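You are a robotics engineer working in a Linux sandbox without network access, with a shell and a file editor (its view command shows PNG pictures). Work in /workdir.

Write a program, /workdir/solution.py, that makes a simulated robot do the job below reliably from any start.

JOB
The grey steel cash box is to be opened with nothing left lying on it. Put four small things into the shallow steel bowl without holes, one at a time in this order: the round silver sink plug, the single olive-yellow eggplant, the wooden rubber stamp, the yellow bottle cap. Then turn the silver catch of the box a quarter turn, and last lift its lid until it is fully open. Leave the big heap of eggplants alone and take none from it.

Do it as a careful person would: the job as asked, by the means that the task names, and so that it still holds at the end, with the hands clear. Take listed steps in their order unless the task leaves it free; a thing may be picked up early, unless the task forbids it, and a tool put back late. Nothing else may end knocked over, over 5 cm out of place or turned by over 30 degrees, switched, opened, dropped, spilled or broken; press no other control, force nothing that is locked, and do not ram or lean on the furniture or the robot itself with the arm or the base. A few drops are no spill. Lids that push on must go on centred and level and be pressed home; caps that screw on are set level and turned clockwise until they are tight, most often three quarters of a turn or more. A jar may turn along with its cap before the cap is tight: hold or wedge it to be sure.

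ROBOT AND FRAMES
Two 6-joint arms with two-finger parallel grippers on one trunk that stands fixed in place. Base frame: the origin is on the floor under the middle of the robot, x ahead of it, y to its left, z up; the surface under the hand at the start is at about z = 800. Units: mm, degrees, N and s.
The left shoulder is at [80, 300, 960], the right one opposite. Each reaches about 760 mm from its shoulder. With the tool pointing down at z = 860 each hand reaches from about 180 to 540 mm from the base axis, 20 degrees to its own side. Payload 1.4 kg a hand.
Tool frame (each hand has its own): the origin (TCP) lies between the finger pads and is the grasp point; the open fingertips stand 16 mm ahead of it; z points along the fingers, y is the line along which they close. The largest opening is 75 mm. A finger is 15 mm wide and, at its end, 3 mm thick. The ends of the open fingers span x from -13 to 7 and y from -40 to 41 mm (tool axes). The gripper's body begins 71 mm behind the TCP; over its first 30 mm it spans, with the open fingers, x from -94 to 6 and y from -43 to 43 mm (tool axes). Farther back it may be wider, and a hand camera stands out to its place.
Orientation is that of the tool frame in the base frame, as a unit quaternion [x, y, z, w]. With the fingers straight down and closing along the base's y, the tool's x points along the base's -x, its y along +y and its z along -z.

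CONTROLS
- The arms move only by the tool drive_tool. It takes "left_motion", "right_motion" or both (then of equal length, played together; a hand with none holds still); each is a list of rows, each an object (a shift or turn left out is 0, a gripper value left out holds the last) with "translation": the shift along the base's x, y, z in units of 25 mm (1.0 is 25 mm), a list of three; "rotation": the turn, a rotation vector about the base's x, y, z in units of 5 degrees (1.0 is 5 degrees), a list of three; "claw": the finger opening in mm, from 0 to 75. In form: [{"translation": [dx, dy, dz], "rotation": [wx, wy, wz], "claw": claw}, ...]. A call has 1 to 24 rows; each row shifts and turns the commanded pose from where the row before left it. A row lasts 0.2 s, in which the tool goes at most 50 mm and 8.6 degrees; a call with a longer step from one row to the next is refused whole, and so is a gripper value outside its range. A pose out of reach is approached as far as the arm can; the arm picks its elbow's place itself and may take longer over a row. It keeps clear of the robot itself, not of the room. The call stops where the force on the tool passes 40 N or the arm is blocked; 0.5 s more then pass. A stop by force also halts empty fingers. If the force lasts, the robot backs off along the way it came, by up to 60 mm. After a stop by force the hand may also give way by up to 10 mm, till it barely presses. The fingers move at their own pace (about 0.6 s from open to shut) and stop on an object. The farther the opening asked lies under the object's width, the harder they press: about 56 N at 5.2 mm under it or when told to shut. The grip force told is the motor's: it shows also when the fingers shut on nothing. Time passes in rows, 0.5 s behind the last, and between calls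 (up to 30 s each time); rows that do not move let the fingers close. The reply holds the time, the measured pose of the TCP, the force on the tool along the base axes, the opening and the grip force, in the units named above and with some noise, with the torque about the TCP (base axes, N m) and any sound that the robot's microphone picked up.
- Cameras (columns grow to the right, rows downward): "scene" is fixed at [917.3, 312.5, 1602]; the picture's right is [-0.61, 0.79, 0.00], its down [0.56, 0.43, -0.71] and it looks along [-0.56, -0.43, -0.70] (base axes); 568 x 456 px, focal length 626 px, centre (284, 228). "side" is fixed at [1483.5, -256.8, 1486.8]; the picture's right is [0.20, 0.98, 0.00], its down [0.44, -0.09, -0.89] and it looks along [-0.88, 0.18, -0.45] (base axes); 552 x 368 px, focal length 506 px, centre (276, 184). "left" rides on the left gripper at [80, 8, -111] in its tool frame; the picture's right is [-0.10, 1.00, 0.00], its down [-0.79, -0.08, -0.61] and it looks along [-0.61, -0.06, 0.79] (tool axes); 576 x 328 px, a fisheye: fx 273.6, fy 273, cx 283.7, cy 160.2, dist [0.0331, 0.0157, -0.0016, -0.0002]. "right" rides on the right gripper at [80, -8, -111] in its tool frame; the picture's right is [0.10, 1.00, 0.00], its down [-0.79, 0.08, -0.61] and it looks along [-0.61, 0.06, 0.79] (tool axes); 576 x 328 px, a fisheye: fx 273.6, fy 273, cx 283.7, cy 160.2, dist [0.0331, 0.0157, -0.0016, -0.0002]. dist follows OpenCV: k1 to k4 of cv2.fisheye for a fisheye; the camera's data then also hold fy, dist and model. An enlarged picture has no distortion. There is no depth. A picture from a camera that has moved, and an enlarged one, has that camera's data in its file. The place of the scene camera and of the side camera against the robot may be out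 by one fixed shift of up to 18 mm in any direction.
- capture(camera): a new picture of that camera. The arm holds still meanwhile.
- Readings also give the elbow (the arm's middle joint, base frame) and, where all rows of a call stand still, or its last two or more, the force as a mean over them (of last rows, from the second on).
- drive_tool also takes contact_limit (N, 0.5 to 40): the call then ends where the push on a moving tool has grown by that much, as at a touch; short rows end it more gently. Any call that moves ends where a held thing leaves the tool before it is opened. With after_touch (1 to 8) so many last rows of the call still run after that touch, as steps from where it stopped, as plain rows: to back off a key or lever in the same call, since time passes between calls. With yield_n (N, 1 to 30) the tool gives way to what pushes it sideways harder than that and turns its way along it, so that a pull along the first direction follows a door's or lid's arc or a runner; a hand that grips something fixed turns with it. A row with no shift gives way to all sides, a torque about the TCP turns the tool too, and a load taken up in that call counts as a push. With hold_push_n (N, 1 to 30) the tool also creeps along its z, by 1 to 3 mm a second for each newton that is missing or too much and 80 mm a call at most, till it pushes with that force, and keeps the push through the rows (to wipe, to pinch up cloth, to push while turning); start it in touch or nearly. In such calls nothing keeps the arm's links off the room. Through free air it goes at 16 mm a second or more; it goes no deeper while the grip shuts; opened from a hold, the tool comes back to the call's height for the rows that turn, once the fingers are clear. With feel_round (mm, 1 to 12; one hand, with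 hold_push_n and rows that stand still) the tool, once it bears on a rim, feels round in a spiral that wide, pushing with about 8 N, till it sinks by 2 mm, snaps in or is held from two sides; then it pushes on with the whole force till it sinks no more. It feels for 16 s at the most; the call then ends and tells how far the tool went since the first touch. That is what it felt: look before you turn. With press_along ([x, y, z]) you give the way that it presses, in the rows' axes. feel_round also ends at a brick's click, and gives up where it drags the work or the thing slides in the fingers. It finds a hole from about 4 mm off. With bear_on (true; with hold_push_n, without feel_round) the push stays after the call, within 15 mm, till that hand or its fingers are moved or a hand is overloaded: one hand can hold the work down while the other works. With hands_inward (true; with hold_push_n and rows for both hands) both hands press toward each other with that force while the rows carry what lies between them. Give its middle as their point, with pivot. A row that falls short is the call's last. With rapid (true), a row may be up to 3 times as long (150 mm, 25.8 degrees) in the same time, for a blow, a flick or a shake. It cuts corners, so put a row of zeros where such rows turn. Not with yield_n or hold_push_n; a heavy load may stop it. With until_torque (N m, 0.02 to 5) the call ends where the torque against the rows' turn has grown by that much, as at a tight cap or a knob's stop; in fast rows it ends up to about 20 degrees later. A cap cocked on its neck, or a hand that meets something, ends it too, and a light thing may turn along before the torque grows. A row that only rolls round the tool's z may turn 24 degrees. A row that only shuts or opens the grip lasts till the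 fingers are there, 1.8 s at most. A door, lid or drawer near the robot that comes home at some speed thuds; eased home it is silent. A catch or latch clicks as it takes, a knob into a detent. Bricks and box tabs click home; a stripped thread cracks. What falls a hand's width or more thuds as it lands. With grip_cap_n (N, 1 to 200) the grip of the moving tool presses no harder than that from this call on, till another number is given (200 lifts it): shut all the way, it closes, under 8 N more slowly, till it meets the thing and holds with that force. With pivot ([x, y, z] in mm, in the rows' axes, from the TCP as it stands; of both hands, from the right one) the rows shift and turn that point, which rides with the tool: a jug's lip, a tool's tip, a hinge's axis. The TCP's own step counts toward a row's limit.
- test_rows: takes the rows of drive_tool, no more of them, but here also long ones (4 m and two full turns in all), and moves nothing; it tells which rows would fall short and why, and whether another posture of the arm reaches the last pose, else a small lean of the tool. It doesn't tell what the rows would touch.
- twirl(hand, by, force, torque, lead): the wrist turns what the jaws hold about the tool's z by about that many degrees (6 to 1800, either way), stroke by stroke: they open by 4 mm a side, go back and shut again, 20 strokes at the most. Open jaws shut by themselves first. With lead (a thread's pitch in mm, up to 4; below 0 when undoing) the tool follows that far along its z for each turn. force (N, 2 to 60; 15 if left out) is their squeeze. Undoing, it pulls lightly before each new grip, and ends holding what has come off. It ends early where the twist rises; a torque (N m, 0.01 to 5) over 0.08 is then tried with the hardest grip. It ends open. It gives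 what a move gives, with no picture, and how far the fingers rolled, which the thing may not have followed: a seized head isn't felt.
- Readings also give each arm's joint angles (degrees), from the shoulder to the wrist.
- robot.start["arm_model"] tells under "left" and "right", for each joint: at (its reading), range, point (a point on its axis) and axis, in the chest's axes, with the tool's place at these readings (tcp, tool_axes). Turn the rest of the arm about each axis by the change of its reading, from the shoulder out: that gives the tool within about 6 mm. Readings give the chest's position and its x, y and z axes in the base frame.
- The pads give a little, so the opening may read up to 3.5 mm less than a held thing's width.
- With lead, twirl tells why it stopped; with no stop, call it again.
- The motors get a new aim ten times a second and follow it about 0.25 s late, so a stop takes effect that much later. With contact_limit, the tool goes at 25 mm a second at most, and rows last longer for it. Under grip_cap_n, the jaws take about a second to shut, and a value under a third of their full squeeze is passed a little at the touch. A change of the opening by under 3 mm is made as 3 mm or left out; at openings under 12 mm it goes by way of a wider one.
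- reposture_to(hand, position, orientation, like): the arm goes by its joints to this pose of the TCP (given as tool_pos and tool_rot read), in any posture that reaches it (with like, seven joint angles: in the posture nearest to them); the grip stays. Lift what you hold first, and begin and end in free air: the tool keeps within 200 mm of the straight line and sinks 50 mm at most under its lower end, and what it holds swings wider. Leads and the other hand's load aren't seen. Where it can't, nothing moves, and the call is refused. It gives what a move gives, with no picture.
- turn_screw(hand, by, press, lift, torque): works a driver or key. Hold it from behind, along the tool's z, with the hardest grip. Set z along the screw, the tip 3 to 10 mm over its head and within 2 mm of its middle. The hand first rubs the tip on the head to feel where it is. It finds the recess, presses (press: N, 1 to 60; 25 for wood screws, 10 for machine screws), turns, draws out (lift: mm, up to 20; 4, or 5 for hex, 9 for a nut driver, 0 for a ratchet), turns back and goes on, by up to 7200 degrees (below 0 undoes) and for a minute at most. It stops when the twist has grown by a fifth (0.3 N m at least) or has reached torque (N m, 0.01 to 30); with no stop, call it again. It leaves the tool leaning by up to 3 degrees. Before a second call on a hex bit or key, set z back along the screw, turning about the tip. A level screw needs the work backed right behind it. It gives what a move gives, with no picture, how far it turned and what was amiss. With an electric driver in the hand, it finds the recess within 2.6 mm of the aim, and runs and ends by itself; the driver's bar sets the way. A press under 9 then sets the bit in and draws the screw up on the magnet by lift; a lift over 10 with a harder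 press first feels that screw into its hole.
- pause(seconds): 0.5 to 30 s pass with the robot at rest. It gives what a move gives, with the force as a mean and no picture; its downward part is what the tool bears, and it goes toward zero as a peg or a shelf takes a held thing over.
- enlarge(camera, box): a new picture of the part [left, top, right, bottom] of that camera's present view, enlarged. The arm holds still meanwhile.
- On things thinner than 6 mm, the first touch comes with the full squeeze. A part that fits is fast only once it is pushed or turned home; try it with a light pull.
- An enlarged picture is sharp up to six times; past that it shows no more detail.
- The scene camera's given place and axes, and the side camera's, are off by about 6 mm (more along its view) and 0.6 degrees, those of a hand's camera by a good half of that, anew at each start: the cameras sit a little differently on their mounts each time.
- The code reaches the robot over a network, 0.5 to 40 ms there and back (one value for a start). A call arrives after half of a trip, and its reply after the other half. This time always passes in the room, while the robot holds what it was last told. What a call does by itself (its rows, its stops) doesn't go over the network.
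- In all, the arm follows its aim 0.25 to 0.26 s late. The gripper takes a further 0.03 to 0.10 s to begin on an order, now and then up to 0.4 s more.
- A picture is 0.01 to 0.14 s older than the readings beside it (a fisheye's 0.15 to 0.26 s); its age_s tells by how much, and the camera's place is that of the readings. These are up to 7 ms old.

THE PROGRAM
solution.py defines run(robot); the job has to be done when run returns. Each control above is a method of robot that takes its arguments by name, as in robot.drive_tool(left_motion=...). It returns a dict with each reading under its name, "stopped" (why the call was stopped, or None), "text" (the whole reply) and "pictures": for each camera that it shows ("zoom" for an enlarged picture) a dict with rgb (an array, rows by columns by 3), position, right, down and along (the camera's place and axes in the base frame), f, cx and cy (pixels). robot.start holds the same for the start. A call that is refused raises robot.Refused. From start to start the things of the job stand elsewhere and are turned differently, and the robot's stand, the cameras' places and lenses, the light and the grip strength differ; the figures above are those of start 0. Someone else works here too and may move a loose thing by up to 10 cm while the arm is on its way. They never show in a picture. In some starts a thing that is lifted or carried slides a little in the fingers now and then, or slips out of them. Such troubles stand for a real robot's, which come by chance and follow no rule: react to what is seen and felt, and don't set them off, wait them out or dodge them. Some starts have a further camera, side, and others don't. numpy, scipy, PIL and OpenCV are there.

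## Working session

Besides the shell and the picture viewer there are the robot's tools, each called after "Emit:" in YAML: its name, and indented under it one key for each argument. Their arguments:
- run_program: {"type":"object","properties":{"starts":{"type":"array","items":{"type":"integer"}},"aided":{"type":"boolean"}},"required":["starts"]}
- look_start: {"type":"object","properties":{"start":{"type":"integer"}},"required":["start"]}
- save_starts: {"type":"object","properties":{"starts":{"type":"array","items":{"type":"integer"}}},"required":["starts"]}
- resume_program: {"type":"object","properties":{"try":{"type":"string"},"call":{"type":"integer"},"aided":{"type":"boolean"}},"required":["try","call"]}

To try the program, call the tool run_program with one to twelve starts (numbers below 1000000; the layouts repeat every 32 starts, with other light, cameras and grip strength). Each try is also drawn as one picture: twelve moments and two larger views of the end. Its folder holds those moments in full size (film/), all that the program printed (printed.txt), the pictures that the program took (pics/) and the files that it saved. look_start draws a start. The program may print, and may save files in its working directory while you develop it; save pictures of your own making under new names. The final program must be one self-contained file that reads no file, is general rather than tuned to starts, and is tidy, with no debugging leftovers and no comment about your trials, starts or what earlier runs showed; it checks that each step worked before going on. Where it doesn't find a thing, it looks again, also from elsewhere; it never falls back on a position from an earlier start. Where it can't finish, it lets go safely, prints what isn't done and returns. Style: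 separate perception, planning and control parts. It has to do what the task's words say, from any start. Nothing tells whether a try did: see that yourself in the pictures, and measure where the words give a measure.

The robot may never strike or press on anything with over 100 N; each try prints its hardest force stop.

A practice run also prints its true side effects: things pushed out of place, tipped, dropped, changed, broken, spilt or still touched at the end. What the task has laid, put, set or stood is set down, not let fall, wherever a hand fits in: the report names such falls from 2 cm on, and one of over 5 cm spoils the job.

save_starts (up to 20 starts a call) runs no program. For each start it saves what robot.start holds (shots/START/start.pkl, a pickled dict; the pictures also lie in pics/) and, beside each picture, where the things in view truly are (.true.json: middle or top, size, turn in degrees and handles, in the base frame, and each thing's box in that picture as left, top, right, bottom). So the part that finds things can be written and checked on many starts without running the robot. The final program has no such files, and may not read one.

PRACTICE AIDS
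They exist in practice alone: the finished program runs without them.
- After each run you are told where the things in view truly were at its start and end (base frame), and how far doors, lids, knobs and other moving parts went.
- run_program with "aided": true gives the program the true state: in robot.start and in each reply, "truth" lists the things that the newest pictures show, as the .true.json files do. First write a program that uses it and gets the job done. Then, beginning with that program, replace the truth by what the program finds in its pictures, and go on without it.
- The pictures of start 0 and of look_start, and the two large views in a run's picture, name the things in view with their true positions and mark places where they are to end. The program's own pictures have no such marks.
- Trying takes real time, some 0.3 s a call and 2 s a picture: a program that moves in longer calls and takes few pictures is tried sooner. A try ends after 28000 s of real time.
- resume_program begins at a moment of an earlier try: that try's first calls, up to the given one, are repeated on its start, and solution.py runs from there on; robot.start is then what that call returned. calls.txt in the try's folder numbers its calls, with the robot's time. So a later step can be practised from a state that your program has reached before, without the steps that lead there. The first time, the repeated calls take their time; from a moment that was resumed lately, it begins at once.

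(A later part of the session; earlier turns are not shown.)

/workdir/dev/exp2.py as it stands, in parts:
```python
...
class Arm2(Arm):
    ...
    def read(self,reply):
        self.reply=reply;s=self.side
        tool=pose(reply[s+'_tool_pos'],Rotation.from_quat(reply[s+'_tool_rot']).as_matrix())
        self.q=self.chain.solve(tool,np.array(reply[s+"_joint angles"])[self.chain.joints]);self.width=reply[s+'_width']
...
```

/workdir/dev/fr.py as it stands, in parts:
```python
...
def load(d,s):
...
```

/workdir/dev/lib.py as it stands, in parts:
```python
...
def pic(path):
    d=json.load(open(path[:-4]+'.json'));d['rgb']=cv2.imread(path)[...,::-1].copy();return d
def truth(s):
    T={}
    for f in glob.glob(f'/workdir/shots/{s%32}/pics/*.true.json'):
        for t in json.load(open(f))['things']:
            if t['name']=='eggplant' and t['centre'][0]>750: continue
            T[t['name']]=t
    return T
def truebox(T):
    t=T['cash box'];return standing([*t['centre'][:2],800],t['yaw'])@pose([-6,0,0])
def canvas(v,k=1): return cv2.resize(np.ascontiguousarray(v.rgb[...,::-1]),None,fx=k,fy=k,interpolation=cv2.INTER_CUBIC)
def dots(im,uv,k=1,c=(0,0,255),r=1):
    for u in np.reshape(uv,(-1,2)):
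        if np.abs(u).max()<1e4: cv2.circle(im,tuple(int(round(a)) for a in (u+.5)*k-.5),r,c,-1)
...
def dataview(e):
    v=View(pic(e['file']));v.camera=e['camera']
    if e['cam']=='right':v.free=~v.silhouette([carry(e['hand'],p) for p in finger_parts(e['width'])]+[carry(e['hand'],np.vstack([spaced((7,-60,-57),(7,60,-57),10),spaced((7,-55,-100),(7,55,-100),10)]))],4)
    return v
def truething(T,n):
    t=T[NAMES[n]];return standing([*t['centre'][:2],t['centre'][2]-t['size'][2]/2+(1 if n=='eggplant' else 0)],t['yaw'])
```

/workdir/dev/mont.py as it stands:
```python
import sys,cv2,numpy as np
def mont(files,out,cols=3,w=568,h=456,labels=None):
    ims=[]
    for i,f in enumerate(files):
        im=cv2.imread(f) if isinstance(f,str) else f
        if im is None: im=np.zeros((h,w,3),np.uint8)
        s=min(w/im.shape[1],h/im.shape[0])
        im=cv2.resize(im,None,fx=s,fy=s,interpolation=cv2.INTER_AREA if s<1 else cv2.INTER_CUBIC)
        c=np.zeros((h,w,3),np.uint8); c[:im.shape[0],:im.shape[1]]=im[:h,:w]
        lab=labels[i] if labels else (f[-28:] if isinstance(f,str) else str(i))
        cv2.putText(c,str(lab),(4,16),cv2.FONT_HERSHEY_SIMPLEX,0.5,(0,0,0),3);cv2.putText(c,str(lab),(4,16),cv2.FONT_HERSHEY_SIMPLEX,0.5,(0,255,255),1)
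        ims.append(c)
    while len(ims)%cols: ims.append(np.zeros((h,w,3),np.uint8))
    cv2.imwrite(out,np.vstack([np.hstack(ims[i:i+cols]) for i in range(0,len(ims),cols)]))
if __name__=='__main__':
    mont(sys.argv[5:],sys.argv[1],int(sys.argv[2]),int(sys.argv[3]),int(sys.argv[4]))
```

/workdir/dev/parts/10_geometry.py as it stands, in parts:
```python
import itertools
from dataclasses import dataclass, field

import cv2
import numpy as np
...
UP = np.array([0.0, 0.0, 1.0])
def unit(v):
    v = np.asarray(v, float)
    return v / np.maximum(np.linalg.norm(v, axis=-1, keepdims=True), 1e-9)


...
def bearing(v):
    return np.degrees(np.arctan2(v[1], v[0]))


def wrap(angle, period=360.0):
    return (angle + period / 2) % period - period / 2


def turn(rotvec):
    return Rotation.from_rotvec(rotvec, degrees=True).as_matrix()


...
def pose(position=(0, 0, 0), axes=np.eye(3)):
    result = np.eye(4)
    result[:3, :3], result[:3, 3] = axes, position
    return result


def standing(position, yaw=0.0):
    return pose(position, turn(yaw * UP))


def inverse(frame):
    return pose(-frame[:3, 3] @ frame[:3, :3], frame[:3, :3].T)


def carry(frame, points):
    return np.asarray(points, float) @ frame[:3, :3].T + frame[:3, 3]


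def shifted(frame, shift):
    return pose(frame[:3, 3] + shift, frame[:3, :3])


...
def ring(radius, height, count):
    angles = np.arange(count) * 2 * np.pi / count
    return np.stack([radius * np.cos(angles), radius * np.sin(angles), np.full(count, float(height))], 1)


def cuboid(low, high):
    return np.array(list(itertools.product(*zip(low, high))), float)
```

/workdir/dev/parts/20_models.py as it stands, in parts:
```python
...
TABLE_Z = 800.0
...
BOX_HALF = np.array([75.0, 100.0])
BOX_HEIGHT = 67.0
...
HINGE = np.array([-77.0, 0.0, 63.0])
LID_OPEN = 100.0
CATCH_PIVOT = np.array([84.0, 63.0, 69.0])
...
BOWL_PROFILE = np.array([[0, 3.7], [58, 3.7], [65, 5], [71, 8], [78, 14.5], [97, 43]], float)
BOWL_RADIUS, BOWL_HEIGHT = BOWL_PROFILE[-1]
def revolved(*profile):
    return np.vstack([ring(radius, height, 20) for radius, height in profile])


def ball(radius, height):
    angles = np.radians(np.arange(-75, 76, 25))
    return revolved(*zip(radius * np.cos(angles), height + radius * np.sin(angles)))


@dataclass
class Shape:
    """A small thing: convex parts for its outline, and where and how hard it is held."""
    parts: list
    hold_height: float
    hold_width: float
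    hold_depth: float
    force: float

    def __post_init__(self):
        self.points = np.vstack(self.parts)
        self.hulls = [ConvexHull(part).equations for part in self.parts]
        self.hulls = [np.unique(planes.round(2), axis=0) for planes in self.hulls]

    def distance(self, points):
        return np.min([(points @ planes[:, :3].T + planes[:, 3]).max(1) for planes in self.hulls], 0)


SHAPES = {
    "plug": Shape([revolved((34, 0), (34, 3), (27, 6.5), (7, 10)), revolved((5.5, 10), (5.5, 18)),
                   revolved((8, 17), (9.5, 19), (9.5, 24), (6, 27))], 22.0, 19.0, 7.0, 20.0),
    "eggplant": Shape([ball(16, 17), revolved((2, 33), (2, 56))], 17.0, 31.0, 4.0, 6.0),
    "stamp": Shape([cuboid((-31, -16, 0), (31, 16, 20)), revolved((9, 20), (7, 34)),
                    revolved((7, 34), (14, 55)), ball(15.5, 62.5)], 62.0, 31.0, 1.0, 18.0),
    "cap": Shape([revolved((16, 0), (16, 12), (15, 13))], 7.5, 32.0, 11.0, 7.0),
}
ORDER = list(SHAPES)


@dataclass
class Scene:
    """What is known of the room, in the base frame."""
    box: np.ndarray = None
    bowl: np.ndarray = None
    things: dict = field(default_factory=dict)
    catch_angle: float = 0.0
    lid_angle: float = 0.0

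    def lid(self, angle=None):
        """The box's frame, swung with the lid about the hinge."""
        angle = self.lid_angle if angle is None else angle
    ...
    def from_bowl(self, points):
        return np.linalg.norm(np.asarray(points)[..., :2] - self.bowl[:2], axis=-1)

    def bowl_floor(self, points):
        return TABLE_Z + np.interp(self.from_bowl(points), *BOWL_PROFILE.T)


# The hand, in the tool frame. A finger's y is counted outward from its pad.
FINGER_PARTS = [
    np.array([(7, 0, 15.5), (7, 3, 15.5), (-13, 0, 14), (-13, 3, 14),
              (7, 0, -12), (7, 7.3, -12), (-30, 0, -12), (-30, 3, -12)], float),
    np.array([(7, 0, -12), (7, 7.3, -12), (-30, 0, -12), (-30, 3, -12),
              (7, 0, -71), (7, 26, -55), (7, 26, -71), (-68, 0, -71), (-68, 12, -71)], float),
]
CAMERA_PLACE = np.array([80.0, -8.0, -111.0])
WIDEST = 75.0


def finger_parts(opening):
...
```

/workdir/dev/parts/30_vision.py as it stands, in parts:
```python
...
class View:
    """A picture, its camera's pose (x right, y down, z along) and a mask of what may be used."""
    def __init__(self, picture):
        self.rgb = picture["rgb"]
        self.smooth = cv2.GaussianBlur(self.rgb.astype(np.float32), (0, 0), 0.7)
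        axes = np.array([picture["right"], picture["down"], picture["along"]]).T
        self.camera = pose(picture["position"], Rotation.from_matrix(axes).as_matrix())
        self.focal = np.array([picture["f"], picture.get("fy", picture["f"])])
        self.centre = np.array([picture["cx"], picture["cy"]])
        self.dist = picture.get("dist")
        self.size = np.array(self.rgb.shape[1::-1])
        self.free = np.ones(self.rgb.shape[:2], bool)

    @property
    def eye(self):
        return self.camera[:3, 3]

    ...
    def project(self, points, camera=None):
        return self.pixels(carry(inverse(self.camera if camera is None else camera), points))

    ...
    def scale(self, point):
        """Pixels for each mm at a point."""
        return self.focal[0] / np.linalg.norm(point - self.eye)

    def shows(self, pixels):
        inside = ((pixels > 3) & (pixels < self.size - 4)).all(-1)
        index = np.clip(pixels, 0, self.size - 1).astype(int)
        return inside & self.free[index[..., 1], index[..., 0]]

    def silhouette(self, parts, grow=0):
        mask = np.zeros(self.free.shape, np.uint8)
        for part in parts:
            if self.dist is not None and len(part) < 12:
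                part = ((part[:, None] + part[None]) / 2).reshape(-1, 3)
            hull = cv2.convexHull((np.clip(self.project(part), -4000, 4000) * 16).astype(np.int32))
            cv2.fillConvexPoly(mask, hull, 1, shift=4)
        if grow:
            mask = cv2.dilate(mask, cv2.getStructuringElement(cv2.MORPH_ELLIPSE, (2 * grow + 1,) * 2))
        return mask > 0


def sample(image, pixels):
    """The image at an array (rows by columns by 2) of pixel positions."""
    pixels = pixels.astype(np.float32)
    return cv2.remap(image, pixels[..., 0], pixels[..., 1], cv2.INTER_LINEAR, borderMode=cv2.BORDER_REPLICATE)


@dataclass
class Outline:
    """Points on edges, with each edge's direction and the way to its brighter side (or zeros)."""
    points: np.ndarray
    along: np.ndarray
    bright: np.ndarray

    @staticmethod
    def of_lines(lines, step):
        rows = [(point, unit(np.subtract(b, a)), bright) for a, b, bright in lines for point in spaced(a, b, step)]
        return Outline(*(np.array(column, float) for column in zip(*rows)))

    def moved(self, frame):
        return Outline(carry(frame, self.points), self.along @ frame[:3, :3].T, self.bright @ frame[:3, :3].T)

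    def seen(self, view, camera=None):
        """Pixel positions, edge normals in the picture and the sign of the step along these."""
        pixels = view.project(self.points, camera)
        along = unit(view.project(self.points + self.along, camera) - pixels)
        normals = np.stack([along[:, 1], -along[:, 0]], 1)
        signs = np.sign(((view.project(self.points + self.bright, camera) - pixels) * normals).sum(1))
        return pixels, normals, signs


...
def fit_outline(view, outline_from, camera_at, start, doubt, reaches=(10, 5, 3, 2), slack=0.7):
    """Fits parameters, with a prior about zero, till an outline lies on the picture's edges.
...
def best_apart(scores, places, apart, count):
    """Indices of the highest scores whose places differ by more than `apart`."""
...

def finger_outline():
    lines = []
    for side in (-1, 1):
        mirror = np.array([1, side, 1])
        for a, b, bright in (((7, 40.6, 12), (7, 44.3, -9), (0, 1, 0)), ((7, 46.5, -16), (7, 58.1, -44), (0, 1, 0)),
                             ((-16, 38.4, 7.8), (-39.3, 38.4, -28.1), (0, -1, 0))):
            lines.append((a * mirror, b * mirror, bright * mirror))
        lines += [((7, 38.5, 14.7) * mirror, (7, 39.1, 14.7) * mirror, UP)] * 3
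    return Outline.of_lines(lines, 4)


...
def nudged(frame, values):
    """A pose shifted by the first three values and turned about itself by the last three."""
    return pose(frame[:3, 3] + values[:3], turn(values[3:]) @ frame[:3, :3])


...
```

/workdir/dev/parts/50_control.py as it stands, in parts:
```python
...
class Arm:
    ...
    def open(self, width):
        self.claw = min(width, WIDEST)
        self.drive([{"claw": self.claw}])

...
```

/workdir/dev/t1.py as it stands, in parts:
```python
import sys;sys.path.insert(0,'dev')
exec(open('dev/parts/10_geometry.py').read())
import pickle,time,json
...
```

View /workdir/v/a.png

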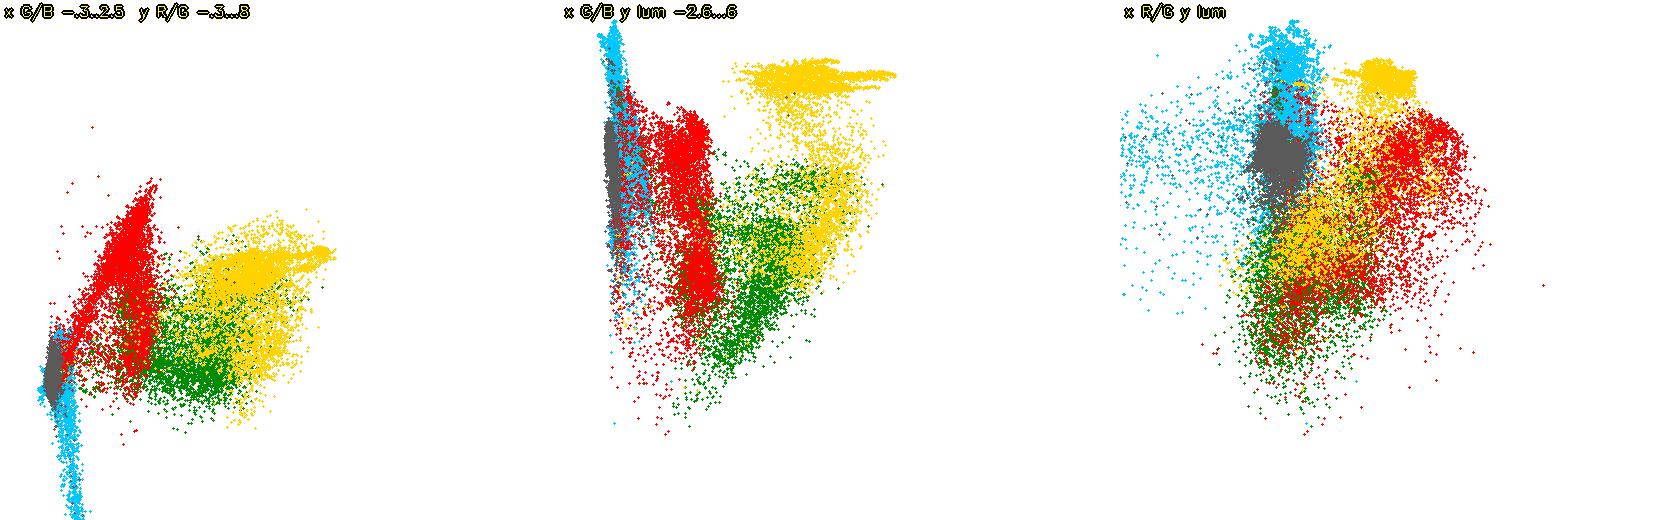

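```bash
cd /workdir; cp -r dev/parts dev/parts_old1; python - <<'E'
import re
p='dev/parts/10_geometry.py';s=open(p).read()
s=s.replace("from dataclasses import dataclass, field\n","from dataclasses import dataclass, field\nfrom functools import cached_property\n")
open(p,'w').write(s)

p='dev/parts/20_models.py';s=open(p).read()
a=s.index("@dataclass\nclass Shape:");b=s.index("@dataclass\nclass Scene:")
s=s[:a]+'''@dataclass
class Hold:
    """Where a thing is held: the height on its axis, its width there, and how far past the TCP."""
    height: float
    width: float
    depth: float


@dataclass
class Shape:
    """A small thing: convex parts, colour, grip force (N), and how it may lie and be held."""
    parts: list
    colour: tuple
    force: float
    hold: Hold
    lying_hold: Hold = None
    lying_turns: tuple = ()
    stalks: tuple = ()

    def __post_init__(self):
        solids = [*self.parts, *self.stalks]
        self.points = np.vstack(solids)
        self.hulls = [np.unique(ConvexHull(solid).equations.round(2), axis=0) for solid in solids]

    def distance(self, points):
        return np.min([(points @ planes[:, :3].T + planes[:, 3]).max(1) for planes in self.hulls], 0)

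    def hold_for(self, frame):
        return self.hold if frame[2, 2] > 0.7 else self.lying_hold

    def rests(self):
        """The poses in which it may rest over the origin."""
        if not self.lying_turns:
            return [np.eye(4)]
        poses = [standing((0, 0, 0), yaw) for yaw in range(0, 180, 15)]
        for axes in turn(self.lying_turns):
            points = self.points @ axes.T
            lying = pose(-np.r_[points[:, :2].mean(0), points[:, 2].min()], axes)
            poses += [standing((0, 0, 0), yaw) @ lying for yaw in range(0, 360, 15)]
        return poses


# A colour is the range of log(red / green), of log(green / blue) and of the log of the
# brightness, all taken against the table's colour.
ANY_COLOUR = ((-9, 9), (-9, 9), (-9, 9))
BOX_COLOUR = ((-0.05, 0.08), (-0.1, 0.03), (-0.65, -0.2))
SHAPES = {
    "plug": Shape([revolved((34, 0), (34, 3), (27, 6.5), (7, 10)), revolved((5.5, 10), (5.5, 18)),
                   revolved((8, 17), (9.5, 19), (9.5, 24), (6, 27))],
                  ((-0.9, 0.15), (-0.15, 0.25), (-1.3, 1)), 20.0, Hold(22.0, 19.0, 7.0)),
    "eggplant": Shape([ball(16, 17)], ((-0.05, 0.35), (0.3, 1.2), (-1.7, -0.2)), 6.0, Hold(17.0, 31.0, 4.0),
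                      stalks=(revolved((2, 33), (2, 56)),)),
    "stamp": Shape([cuboid((-31, -16, 0), (31, 16, 20)), revolved((9, 20), (7, 34)),
                    revolved((7, 34), (14, 55)), ball(15.5, 62.5)],
                   ((0.08, 0.45), (0.2, 0.52), (-1.3, 0.05)), 18.0, Hold(62.0, 31.0, 1.0),
                   Hold(36.0, 17.0, 6.0), ((90, 0, 0), (0, 110, 0))),
    "cap": Shape([revolved((16, 0), (16, 12), (15, 13))], ((0.0, 0.4), (0.75, 1.6), (-0.75, 0.5)), 7.0,
                 Hold(7.5, 32.0, 11.0)),
}
ORDER = list(SHAPES)


'''+s[b:]
s=s.replace('''        return TABLE_Z + np.interp(self.from_bowl(points), *BOWL_PROFILE.T)
''','''        return TABLE_Z + np.interp(self.from_bowl(points), *BOWL_PROFILE.T)

    def in_bowl(self, point):
        return self.from_bowl(point) < BOWL_RADIUS

    def on_box(self, point):
        return (np.abs(carry(inverse(self.box), point)[:2]) < BOX_HALF).all()

    def floor(self, point):
        """The height of what lies under a point."""
        if self.on_box(point):
            return TABLE_Z + BOX_HEIGHT
        return self.bowl_floor(point) if self.in_bowl(point) else TABLE_Z
''')
s=s.replace('''LID_OPEN = 100.0''','''LID_OPEN = 100.0''')
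open(p,'w').write(s)

p='dev/parts/30_vision.py';s=open(p).read()
s=s.replace('''        self.free = np.ones(self.rgb.shape[:2], bool)

''','''        self.free = np.ones(self.rgb.shape[:2], bool)
        self.white = np.percentile(self.smooth[::4, ::4], 80, axis=(0, 1))

''')
s=s.replace('''        return mask > 0


def sample''','''        return mask > 0

    def without(self, parts, grow=2):
        """The same view, with what these convex parts hide left out."""
        view = copy.copy(self)
        view.free = self.free & ~self.silhouette(parts, grow)
        return view

    def levelled(self, centre, half, step):
        """The view as if the camera looked straight down, `half` pixels of `step` mm round a point."""
        marks = np.arange(-half, half + 1) * step
        pixels = self.project(centre + np.dstack([*np.meshgrid(marks, -marks), np.zeros((len(marks),) * 2)]))
        x, y, height = (self.eye - centre) / step
        view = View({"rgb": sample(self.smooth, pixels), "position": self.eye, "right": (1, 0, 0),
                     "down": (0, -1, 0), "along": -UP, "f": height, "cx": half + x, "cy": half - y})
        view.free, view.white = self.shows(pixels), self.white
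        return view

    def likeness(self, colour):
        """For each pixel, from 0 to 1, how well it has a colour."""
        red, green, blue = np.moveaxis(np.log((self.smooth + 8) / (self.white + 8)), 2, 0)
        tints, (low, high) = np.dstack([red - green, green - blue, (red + green) / 2]), np.array(colour).T
        beyond = np.maximum(low - tints, tints - high).clip(0) / [0.04, 0.06, 0.12]
        return np.exp(-0.5 * (beyond ** 2).sum(2)).astype(np.float32)


def sample''')
a=s.index("    @staticmethod\n    def of_lines");b=s.index("    def moved(self, frame)")
s=s[:a]+'''    @staticmethod
    def of_lines(lines, step):
        """From lines given as (start, end, way to the brighter side)."""
        starts, ends, bright = np.array(lines, float).transpose(1, 0, 2)
        counts = np.maximum(np.round(np.linalg.norm(ends - starts, axis=1) / step), 1).astype(int)
        line = np.repeat(np.arange(len(counts)), counts)
        shares = np.concatenate([(np.arange(count) + 0.5) / count for count in counts])
        return Outline(starts[line] + shares[:, None] * (ends - starts)[line], unit(ends - starts)[line], bright[line])

'''+s[b:]
s=s.replace('''def finger_outline():''','''def contour(parts, eye, step=4.0):
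    """The outer edge of some convex parts, as seen from `eye`."""
    sight = np.vstack(parts).mean(0) - eye
    across = np.linalg.svd(sight[None])[2][1:].T

    def flat(points):
        return (points - eye) @ across * (sight @ sight) / ((points - eye) @ sight)[:, None]

    hulls = [ConvexHull(flat(part)) for part in parts]
    outline = Outline.of_lines([(part[a], part[b], np.zeros(3)) for part, hull in zip(parts, hulls)
                                for a, b in hull.simplices], step)
    outer = np.min([(flat(outline.points) @ hull.equations[:, :2].T + hull.equations[:, 2]).max(1)
                    for hull in hulls], 0) > -0.2
    return Outline(outline.points[outer], outline.along[outer], outline.bright[outer])


def finger_outline():''')
open(p,'w').write(s)
p='dev/parts/10_geometry.py';s=open(p).read()
s=s.replace("from functools import cached_property\n","").replace("import itertools\n","import copy\nimport itertools\n")
s+='''

def placed(frame, parts):
    return [carry(frame, part) for part in parts]
'''
open(p,'w').write(s)
E
cat > dev/parts/35_finding.py <<'E'


# ======================================================================================
# Perception, part 2: finding the box, the bowl and the small things in a picture.
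# ======================================================================================

@dataclass
class Finding:
    """A pose, and from 0 to 1 how well the picture bears it out."""
    frame: np.ndarray = None
    score: float = 0.0


def best_of(findings):
    return max(findings, key=lambda finding: finding.score, default=Finding())


def edge_tensor(image, faint):
    """For each pixel (cos 2a, sin 2a) of its edge's normal, at full length on a clear edge."""
    across, down = (np.atleast_3d(cv2.Sobel(image, -1, *order)) / 8 for order in ((1, 0), (0, 1)))
    tensor = np.dstack([(across ** 2 - down ** 2).mean(2), 2 * (across * down).mean(2)])
    return tensor / (cv2.dilate(np.linalg.norm(tensor, axis=2), np.ones((3, 3)))[..., None] + faint ** 2)


def sweep(view, parts, poses, colour, centre, reach, step, count):
    """Slides a shape's silhouette, in each of some poses, over the level round `centre`.

    Gives the poses, at places apart, where the picture best shows its edges and its colour.
    """
    shapes = [placed(shifted(frame, centre), parts) for frame in poses]
    points = np.vstack([np.vstack(shape) for shape in shapes])
    shadow = view.eye + (points - view.eye) * (centre[2] - view.eye[2]) / np.minimum(points[:, 2:] - view.eye[2], -20)
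    rim, inner = int(min(np.abs(shadow - centre).max(), 250) / step) + 4, int(reach / step)
    level = view.levelled(centre, inner + rim, step)
    edges = edge_tensor(np.log(level.smooth + 20), 0.014) * level.free[..., None]
    likeness = np.where(level.free, level.likeness(colour), 0.3).astype(np.float32)
    scores, window = [], np.s_[inner:inner + 2 * rim + 1]
    for shape in shapes:
        mask = level.silhouette(shape)[window, window].astype(np.float32)
        kernel = edge_tensor(cv2.GaussianBlur(mask, (0, 0), 0.8), 0.1)
        scores.append(cv2.matchTemplate(edges, kernel, cv2.TM_CCORR) / np.linalg.norm(kernel, axis=2).sum()
                      * cv2.matchTemplate(likeness, mask, cv2.TM_CCORR) / mask.sum())
    scores, marks = np.reshape(scores, (len(poses), -1)), np.arange(-inner, inner + 1) * step
    shifts = np.stack(np.meshgrid(marks, -marks, 0), -1).reshape(-1, 3)
    return [shifted(poses[scores[:, i].argmax()], centre + shifts[i])
            for i in best_apart(scores.max(0), shifts, 5 * step, count)]


def fit_pose(view, outline_from, frame, doubt, first):
    """Fits a pose to edges at most `first` mm away; `doubt` is in mm for its shift, degrees for its turn."""
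    reaches = np.round(np.geomspace(max(first * view.scale(frame[:3, 3]), 2.5), 2, 4))
    slack = float(np.clip(0.55 * view.scale(frame[:3, 3]), 0.9, 1.6))
    fit = fit_outline(view, outline_from, lambda values: inverse(nudged(frame, values)) @ view.camera,
                      np.zeros(6), np.diag(np.square(doubt) + 1e-6), reaches, slack)
    frame = nudged(frame, fit.values)
    whole = len(outline_from(carry(inverse(frame), view.eye)).points)
    return Finding(frame, fit.hits / max(fit.count, 0.6 * whole))


def find_box(view, centre, reach):
    """The shut box, by its lid's edges first and then by all its edges."""
    lid, poses = cuboid(np.r_[-BOX_HALF, 0], np.r_[BOX_HALF, 0]), [standing((0, 0, 0), yaw) for yaw in range(0, 180, 3)]
    frames = sweep(view, [lid], poses, BOX_COLOUR, np.r_[centre[:2], TABLE_Z + BOX_HEIGHT], reach, 3.0, 8)
    return best_of(fit_box(view, frame @ standing(-BOX_HEIGHT * UP, back)) for frame in frames for back in (0, 180))


def fit_box(view, frame):
    return fit_pose(view, box_outline, frame, (10, 10, 10, 0.6, 0.6, 5), 9)


def find_bowl(view, centre, reach):
    frames = sweep(view, [ring(BOWL_RADIUS, 0, 60)], [np.eye(4)], ANY_COLOUR,
                   np.r_[centre[:2], TABLE_Z + BOWL_HEIGHT], reach, 3.0, 6)
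    return best_of(fit_bowl(view, shifted(frame, -BOWL_HEIGHT * UP)) for frame in frames)


def fit_bowl(view, frame):
    rim = ring(BOWL_RADIUS, BOWL_HEIGHT, 120)
    outline = Outline(rim, np.cross(UP, unit(rim * [1, 1, 0])), np.zeros_like(rim))
    return fit_pose(view, lambda eye: outline, frame, (10, 10, 2, 0, 0, 0), 7)


def fit_thing(view, shape, frame, doubt=(4, 4, 0.3, 0, 0, 8), first=5.0):
    """Fits a small thing to the picture's edges; the score also counts its colour."""
    doubt = np.multiply(doubt, [1, 1, 1, 1, 1, bool(shape.lying_turns)])
    found = fit_pose(view, lambda eye: contour(shape.parts, eye), frame, doubt, first)
    inside = view.silhouette(placed(found.frame, shape.parts)) & view.free
    return Finding(found.frame, found.score * view.likeness(shape.colour)[inside].sum() / max(inside.sum(), 1))


def find_thing(view, shape, scene, centre, reach):
    """A small thing on the box, in the bowl or on the table."""
    rests, findings = shape.rests(), []
    beside_box = view.without([carry(scene.box, cuboid(np.r_[-BOX_HALF, 0], np.r_[BOX_HALF, BOX_HEIGHT]))])
    for part, z in ((view, TABLE_Z + BOX_HEIGHT), (beside_box, TABLE_Z)):
        for rough in sweep(part, shape.parts, rests, shape.colour, np.r_[centre[:2], z], reach, 2.5, 5):
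            spot = carry(rough, shape.points.mean(0))
            spot[2] = scene.floor(spot)
            if abs(spot[2] - z) < 25:
                findings += [fit_thing(part, shape, frame)
                             for frame in sweep(part, shape.parts, rests, shape.colour, spot, 18, 1.5, 2)]
    return best_of(findings)
E
cat > dev/tb.py <<'E'
exec(open('/workdir/dev/lib.py').read())
C=np.array([480,-50,800.])
for cam in ('scene',):
  for s in range(32):
    T=truth(s);B=truebox(T);v=View(pic(glob.glob(f'shots/{s}/pics/*_{cam}.png')[0]));t=time.time()
    f=find_box(v,C,330);t1=time.time()-t;g=find_bowl(v,C,330);b=f.frame;w=g.frame
    e=b[:3,3]-B[:3,3];ew=w[:3,3]-[*T['scale bowl']['centre'][:2],800];dy=wrap(bearing(b[:3,0])+120)
    print(cam,s,e,round(dy,1),f'{f.score:.2f}','bowl',ew,f'{g.score:.2f}',round(t1,1))
E
python dev/tb.py
```

```text
scene 0 [ 1.6 -3.4  8. ] 0.0 0.89 bowl [-0.7 -7.7  4.7] 0.91 0.5
scene 1 [-1.2 -5.4 19.2] -0.2 0.87 bowl [ -7.4 -32.    1.8] 0.60 0.6
scene 2 [-11.5  -1.8  12. ] -0.3 0.80 bowl [-15.5  -9.2   5.9] 0.70 0.5
scene 3 [  7.6 -14.   -1.5] 0.5 0.69 bowl [  8.1 -13.2   1.6] 0.72 0.5
scene 4 [-5.9 -2.2 -1.1] -0.0 0.87 bowl [-6.3 -3.1  2.1] 0.94 0.5
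scene 5 [-6.4  7.7 -2.3] -0.2 0.89 bowl [-5.8  4.4  2.3] 0.92 0.5
scene 6 [-4.9 -4.3  9.4] 0.0 0.79 bowl [ -6.9 -10.5   6.7] 0.79 0.5
scene 7 [-15.7  -0.   13.4] 0.5 0.80 bowl [-22.9   4.1   1.4] 0.52 0.5
scene 8 [-3.9  0.3 10.5] 0.2 0.80 bowl [-5.8 -0.7  7.2] 0.75 0.5
scene 9 [-17.2   1.7  -5. ] 0.3 0.61 bowl [-14.8   5.8  -3.4] 0.78 0.5
scene 10 [-10.6  -6.2  12.6] -0.1 0.86 bowl [-16.4 -15.7   3.9] 0.81 0.5
scene 11 [ 8.7 -0.6  2.6] 0.0 0.77 bowl [ 6.3 -4.5  0.7] 0.93 0.5
scene 12 [8.4 4.9 1.8] 0.5 0.77 bowl [9.9 1.8 0.4] 0.94 0.5
scene 13 [ 4.8 -0.8 12.2] 0.5 0.69 bowl [  2.5 -15.1   4.1] 0.68 0.5
scene 14 [-1.2  2.9 14.8] -0.0 0.82 bowl [-6.8  4.2  3.5] 0.70 0.5
scene 15 [10.8  5.9 13.5] 0.8 0.87 bowl [13.5 -3.2  3.8] 0.76 0.5
scene 16 [-3.3 -1.3 19.4] -179.9 0.75 bowl [-8.4  3.5  1.7] 0.70 0.5
scene 17 [ 0.6 -2.7  2.5] -0.1 0.87 bowl [ 1.3 -5.2  4. ] 0.87 0.5
scene 18 [ 8.1 -7.1 11.7] -0.3 0.76 bowl [  5.9 -24.5   3.5] 0.65 0.5
scene 19 [11.2 11.3 17.8] 0.1 0.75 bowl [8.6 5.1 5.6] 0.71 0.5
scene 20 [ 3.5  4.5 -1.5] 0.5 0.75 bowl [ 4.5  3.3 -0.9] 0.90 0.5
scene 21 [ 12.7 -10.9   6.1] 0.0 0.87 bowl [ 13.1 -11.6   6.1] 0.75 0.5
scene 22 [-10.3   4.7   2.4] 0.4 0.91 bowl [-7.   0.2  5.9] 0.87 0.5
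scene 23 [ 1.4 10.2 27.3] 179.8 0.79 bowl [-8.  16.7  2. ] 0.60 0.5
scene 24 [2.6 1.8 5.1] 0.2 0.78 bowl [ 2.4 -0.4  4.3] 0.84 0.5
scene 25 [-13.7   7.5  18.5] 0.4 0.85 bowl [-20.7  20.   -1.5] 0.61 0.5
scene 26 [-7.3 -7.4  9.3] -0.4 0.85 bowl [-12.8 -12.4   5.2] 0.73 0.5
scene 27 [-1.5  9.   7.3] 0.1 0.76 bowl [-1.9  6.7  2.3] 0.83 0.5
scene 28 [ 6.8 -4.7  7.2] 0.3 0.55 bowl [ 10.8 -12.4   2. ] 0.69 0.5
scene 29 [-13.3  -8.5  11.7] 0.1 0.93 bowl [-12.1  -3.7   2.9] 0.70 0.5
scene 30 [ 0.2 -4.5  4.3] 0.0 0.88 bowl [-2.5 -8.1  3.8] 0.90 0.5
scene 31 [-2.1 -1.9 10.6] 0.6 0.62 bowl [  2.4 -12.    0.9] 0.74 0.5
```

```bash
cd /workdir; cat > dev/tt.py <<'E'
exec(open('/workdir/dev/lib.py').read())
D=pickle.load(open('v/data.pkl','rb'))
def tscene(T):
    s=Scene();s.box=truebox(T);s.bowl=np.array([*T['scale bowl']['centre'][:2],800.]);return s
for s in sorted({e['s'] for e in D}):
    Z=[e for e in D if e['s']==s and e['zoom']];R=[e for e in D if e['s']==s and e['cam']=='right']
    for tag,e in (('box',Z[0]),('nobowl',Z[1]),('nobox',Z[2]),('bowl',Z[3]),('hand',R[0])):
        v=dataview(e);sc=tscene(e['T']);c=sc.bowl if 'bowl' in tag else sc.box[:3,3];o='';t=time.time()
        if tag=='box':
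            o+=' flip %.2f/%.2f'%(fit_box(v,sc.box).score,fit_box(v,sc.box@standing((0,0,0),180)).score)
        if tag=='nobowl':
            g=find_bowl(v,c,60);o+=f' bowl {g.frame[:3,3]-c} {g.score:.2f}'
        for n in ('stamp','cap','eggplant','plug'):
            f=find_thing(v,SHAPES[n],sc,c,150);tr=truething(e['T'],n)
            if f.frame is None:o+=f' {n[0]} -';continue
            d=np.linalg.norm((f.frame[:3,3]-tr[:3,3])[:2]);o+=f' | {n[0]} {f.score:.2f}'+('' if 'no' in tag else f' {d:.0f}mm')+('L' if f.frame[2,2]<.7 else '')
            if f.score>.35:v=v.without(placed(f.frame,SHAPES[n].parts))
        print(s,tag,o,f'{time.time()-t:.1f}s')
E
python dev/tt.py > v/tt.txt; sort -k2,2 -s v/tt.txt
```

```text
1 bowl  | s 0.40 4mm | c 0.48 8mm | e 0.49 10mm | p 0.52 5mm 3.4s
2 bowl  | s 0.48 3mm | c 0.64 7mm | e 0.83 2mm | p 0.51 4mm 2.9s
3 bowl  | s 0.35 2mm | c 0.37 105mm | e 0.71 110mm | p 0.50 3mm 2.9s
5 bowl  | s 0.52 2mm | c 0.50 3mm | e 0.71 2mm | p 0.79 1mm 2.4s
7 bowl  | s 0.42 3mm | c 0.28 93mm | e 0.71 11mm | p 0.50 3mm 3.0s
9 bowl  | s 0.37 3mm | c 0.54 3mm | e 0.75 3mm | p 0.54 3mm 3.4s
11 bowl  | s 0.44 1mm | c 0.54 1mm | e 0.34 101mm | p 0.53 2mm 2.7s
13 bowl  | s 0.40 3mm | c 0.62 6mm | e 0.48 12mm | p 0.64 4mm 3.7s
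15 bowl  | s 0.36 3mm | c 0.45 2mm | e 0.73 5mm | p 0.47 4mm 3.1s
17 bowl  | s 0.37 4mm | c 0.42 9mm | e 0.50 8mm | p 0.70 6mm 3.3s
19 bowl  | s 0.53 2mm | c 0.18 19mm | e 0.78 6mm | p 0.74 2mm 2.4s
21 bowl  | s 0.35 4mm | c 0.45 99mm | e 0.46 66mm | p 0.70 1mm 2.3s
28 bowl  | s 0.24 1mm | c 0.38 4mm | e 0.54 10mm | p 0.41 3mm 3.2s
31 bowl  | s 0.38 3mm | c 0.48 4mm | e 0.71 1mm | p 0.54 4mm 2.8s
1 box  flip 0.84/0.77 | s 0.51 1mm | c 0.66 0mm | e 0.65 4mm | p 0.61 6mm 3.5s
2 box  flip 0.77/0.66 | s 0.48 3mm | c 0.68 0mm | e 0.67 3mm | p 0.73 3mm 2.7s
3 box  flip 0.71/0.63 | s 0.49 1mm | c 0.52 1mm | e 0.70 3mm | p 0.58 3mm 2.8s
5 box  flip 0.79/0.78 | s 0.47 79mm | c 0.69 1mm | e 0.72 1mm | p 0.59 4mm 4.0s
7 box  flip 0.73/0.69 | s 0.44 4mm | c 0.70 0mm | e 0.49 2mm | p 0.47 4mm 5.3s
9 box  flip 0.77/0.66 | s 0.45 1mm | c 0.70 1mm | e 0.67 4mm | p 0.56 4mm 2.9s
11 box  flip 0.70/0.66 | s 0.44 2mm | c 0.63 1mm | e 0.79 2mm | p 0.45 3mm 2.4s
13 box  flip 0.77/0.67 | s 0.47 0mm | c 0.69 0mm | e 0.64 4mm | p 0.66 3mm 2.9s
15 box  flip 0.87/0.77 | s 0.44 2mm | c 0.67 1mm | e 0.62 2mm | p 0.73 4mm 2.9s
17 box  flip 0.88/0.79 | s 0.46 1mm | c 0.65 0mm | e 0.69 4mm | p 0.78 3mm 3.0s
19 box  flip 0.74/0.70 | s 0.43 1mm | c 0.64 1mm | e 0.79 2mm | p 0.73 3mm 2.7s
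21 box  flip 0.74/0.72 | s 0.42 0mm | c 0.62 1mm | e 0.62 1mm | p 0.59 4mm 4.7s
28 box  flip 0.72/0.67 | s 0.40 1mm | c 0.56 1mm | e 0.66 4mm | p 0.60 3mm 3.3s
31 box  flip 0.87/0.79 | s 0.41 0mm | c 0.62 0mm | e 0.70 4mm | p 0.59 4mm 3.0s
1 hand  | s 0.27 30mmL | c 0.45 2mm | e 0.66 3mm | p 0.56 6mm 10.5s
2 hand  | s 0.42 166mmL | c 0.47 1mm | e 0.72 2mm | p 0.34 179mm 5.7s
3 hand  | s 0.41 45mmL | c 0.45 1mm | e 0.73 2mm | p 0.33 181mm 7.6s
5 hand  | s 0.29 29mmL | c 0.52 1mm | e 0.69 1mm | p 0.46 67mm 9.6s
7 hand  | s 0.34 97mmL | c 0.51 1mm | e 0.75 2mm | p 0.46 152mm 9.7s
9 hand  | s 0.26 31mmL | c 0.60 1mm | e 0.62 3mm | p 0.57 2mm 8.8s
11 hand  | s 0.20 58mmL | c 0.45 1mm | e 0.71 2mm | p 0.55 3mm 8.5s
13 hand  | s 0.44 34mmL | c 0.50 1mm | e 0.70 2mm | p 0.63 6mm 8.6s
15 hand  | s 0.34 174mmL | c 0.48 1mm | e 0.66 2mm | p 0.35 179mm 5.5s
17 hand  | s 0.57 7mm | c 0.31 2mm | e 0.70 3mm | p 0.82 7mm 6.8s
19 hand  | s 0.43 189mmL | c 0.58 0mm | e 0.74 2mm | p 0.68 1mm 5.4s
21 hand  | s 0.27 157mmL | c 0.46 1mm | e 0.74 2mm | p 0.72 5mm 10.4s
28 hand  | s 0.20 43mmL | c 0.53 1mm | e 0.56 3mm | p 0.36 22mm 5.5s
31 hand  | s 0.33 33mmL | c 0.51 1mm | e 0.67 2mm | p 0.35 169mm 8.5s
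1 nobowl  bowl [1.7 3.5 4.6] 0.85 | s 0.01L | c 0.00 | e 0.00 | p 0.27 3.8s
2 nobowl  bowl [2.3 2.8 7.2] 0.79 | s 0.02L | c 0.00 | e 0.00 | p 0.25 2.9s
3 nobowl  bowl [-2.9  2.2  6.1] 0.89 | s 0.00 | c 0.00 | e 0.00 | p 0.41 2.9s
5 nobowl  bowl [ 2.6 -6.   6.9] 0.89 | s 0.01L | c 0.00 | e 0.00 | p 0.31 2.3s
7 nobowl  bowl [ 3.2 -2.6  3.4] 0.83 | s 0.01L | c 0.00 | e 0.00 | p 0.39 2.5s
9 nobowl  bowl [1.4 2.1 4.1] 0.84 | s 0.00L | c 0.00 | e 0.00 | p 0.28 3.2s
11 nobowl  bowl [-0.1 -0.9  0.1] 0.86 | s 0.01 | c 0.00 | e 0.00 | p 0.23 2.6s
13 nobowl  bowl [2.  2.8 4.5] 0.85 | s 0.01 | c 0.00 | e 0.00 | p 0.24 3.5s
15 nobowl  bowl [ 0.2 -0.5  0.4] 0.84 | s 0.06L | c 0.00 | e 0.00 | p 0.24 3.2s
17 nobowl  bowl [-0.2  5.6 10.9] 0.80 | s 0.01 | c 0.00 | e 0.00 | p 0.28 3.1s
19 nobowl  bowl [1.6 0.1 3.9] 0.85 | s 0.01L | c 0.00 | e 0.00 | p 0.35 2.5s
21 nobowl  bowl [ 2.9 -6.2  7.2] 0.88 | s 0.01L | c 0.00 | e 0.00 | p 0.39 2.5s
28 nobowl  bowl [-2.7  3.2  7.5] 0.87 | s 0.02 | c 0.00 | e 0.00 | p 0.27 3.4s
31 nobowl  bowl [-1.8  5.  10.1] 0.83 | s 0.00L | c 0.00 | e 0.00 | p 0.27 2.9s
1 nobox  s - c - e - | p 0.32 0.8s
2 nobox  s - c - e - | p 0.29 0.9s
3 nobox  s - | c 0.00 | e 0.00 | p 0.34 0.9s
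5 nobox  s - c - | e 0.00 | p 0.35 1.0s
7 nobox  | s 0.00L | c 0.00 | e 0.00 | p 0.26 1.6s
9 nobox  s - c - e - | p 0.30 0.9s
11 nobox  s - c - e - | p 0.31 0.9s
13 nobox  s - c - e - | p 0.25 0.9s
15 nobox  s - c - e - | p 0.41 0.9s
17 nobox  s - c - | e 0.00 | p 0.33 0.9s
19 nobox  s - c - e - | p 0.38 0.9s
21 nobox  s - | c 0.00 | e 0.00 | p 0.31 1.1s
28 nobox  | s 0.03 | c 0.00 e - | p 0.27 1.3s
31 nobox  s - | c 0.00 | e 0.00 | p 0.34 1.0s
```

```bash
cd /workdir; cat > dev/ov.py <<'E'
exec(open('/workdir/dev/lib.py').read())
D=pickle.load(open('v/data.pkl','rb'));ims=[]
for s in (2,5,7,13):
    e=[e for e in D if e['s']==s and e['zoom']][0];v=dataview(e);k=5
    for n in ORDER:
        im=canvas(v,k);tr=truething(e['T'],n);sh=SHAPES[n];f=fit_thing(v,sh,tr)
        dots(im,v.project(contour(placed(tr,sh.parts),v.eye,2).points),k,(255,0,0),2)
        dots(im,v.project(contour(placed(f.frame,sh.parts),v.eye,2).points),k,(0,0,255),2)
        u=(v.project(carry(tr,sh.points.mean(0)*[0,0,1]))*k).astype(int);h=int((52 if n=='stamp' else 42 if n=='plug' else 27)*v.scale(tr[:3,3])*k);ims.append(im[max(0,u[1]-h):u[1]+h,max(0,u[0]-h):u[0]+h])
mont(ims,'v/a.png',4,400,400,['']*16)
E
python dev/ov.py
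```

```text
(no output)
```

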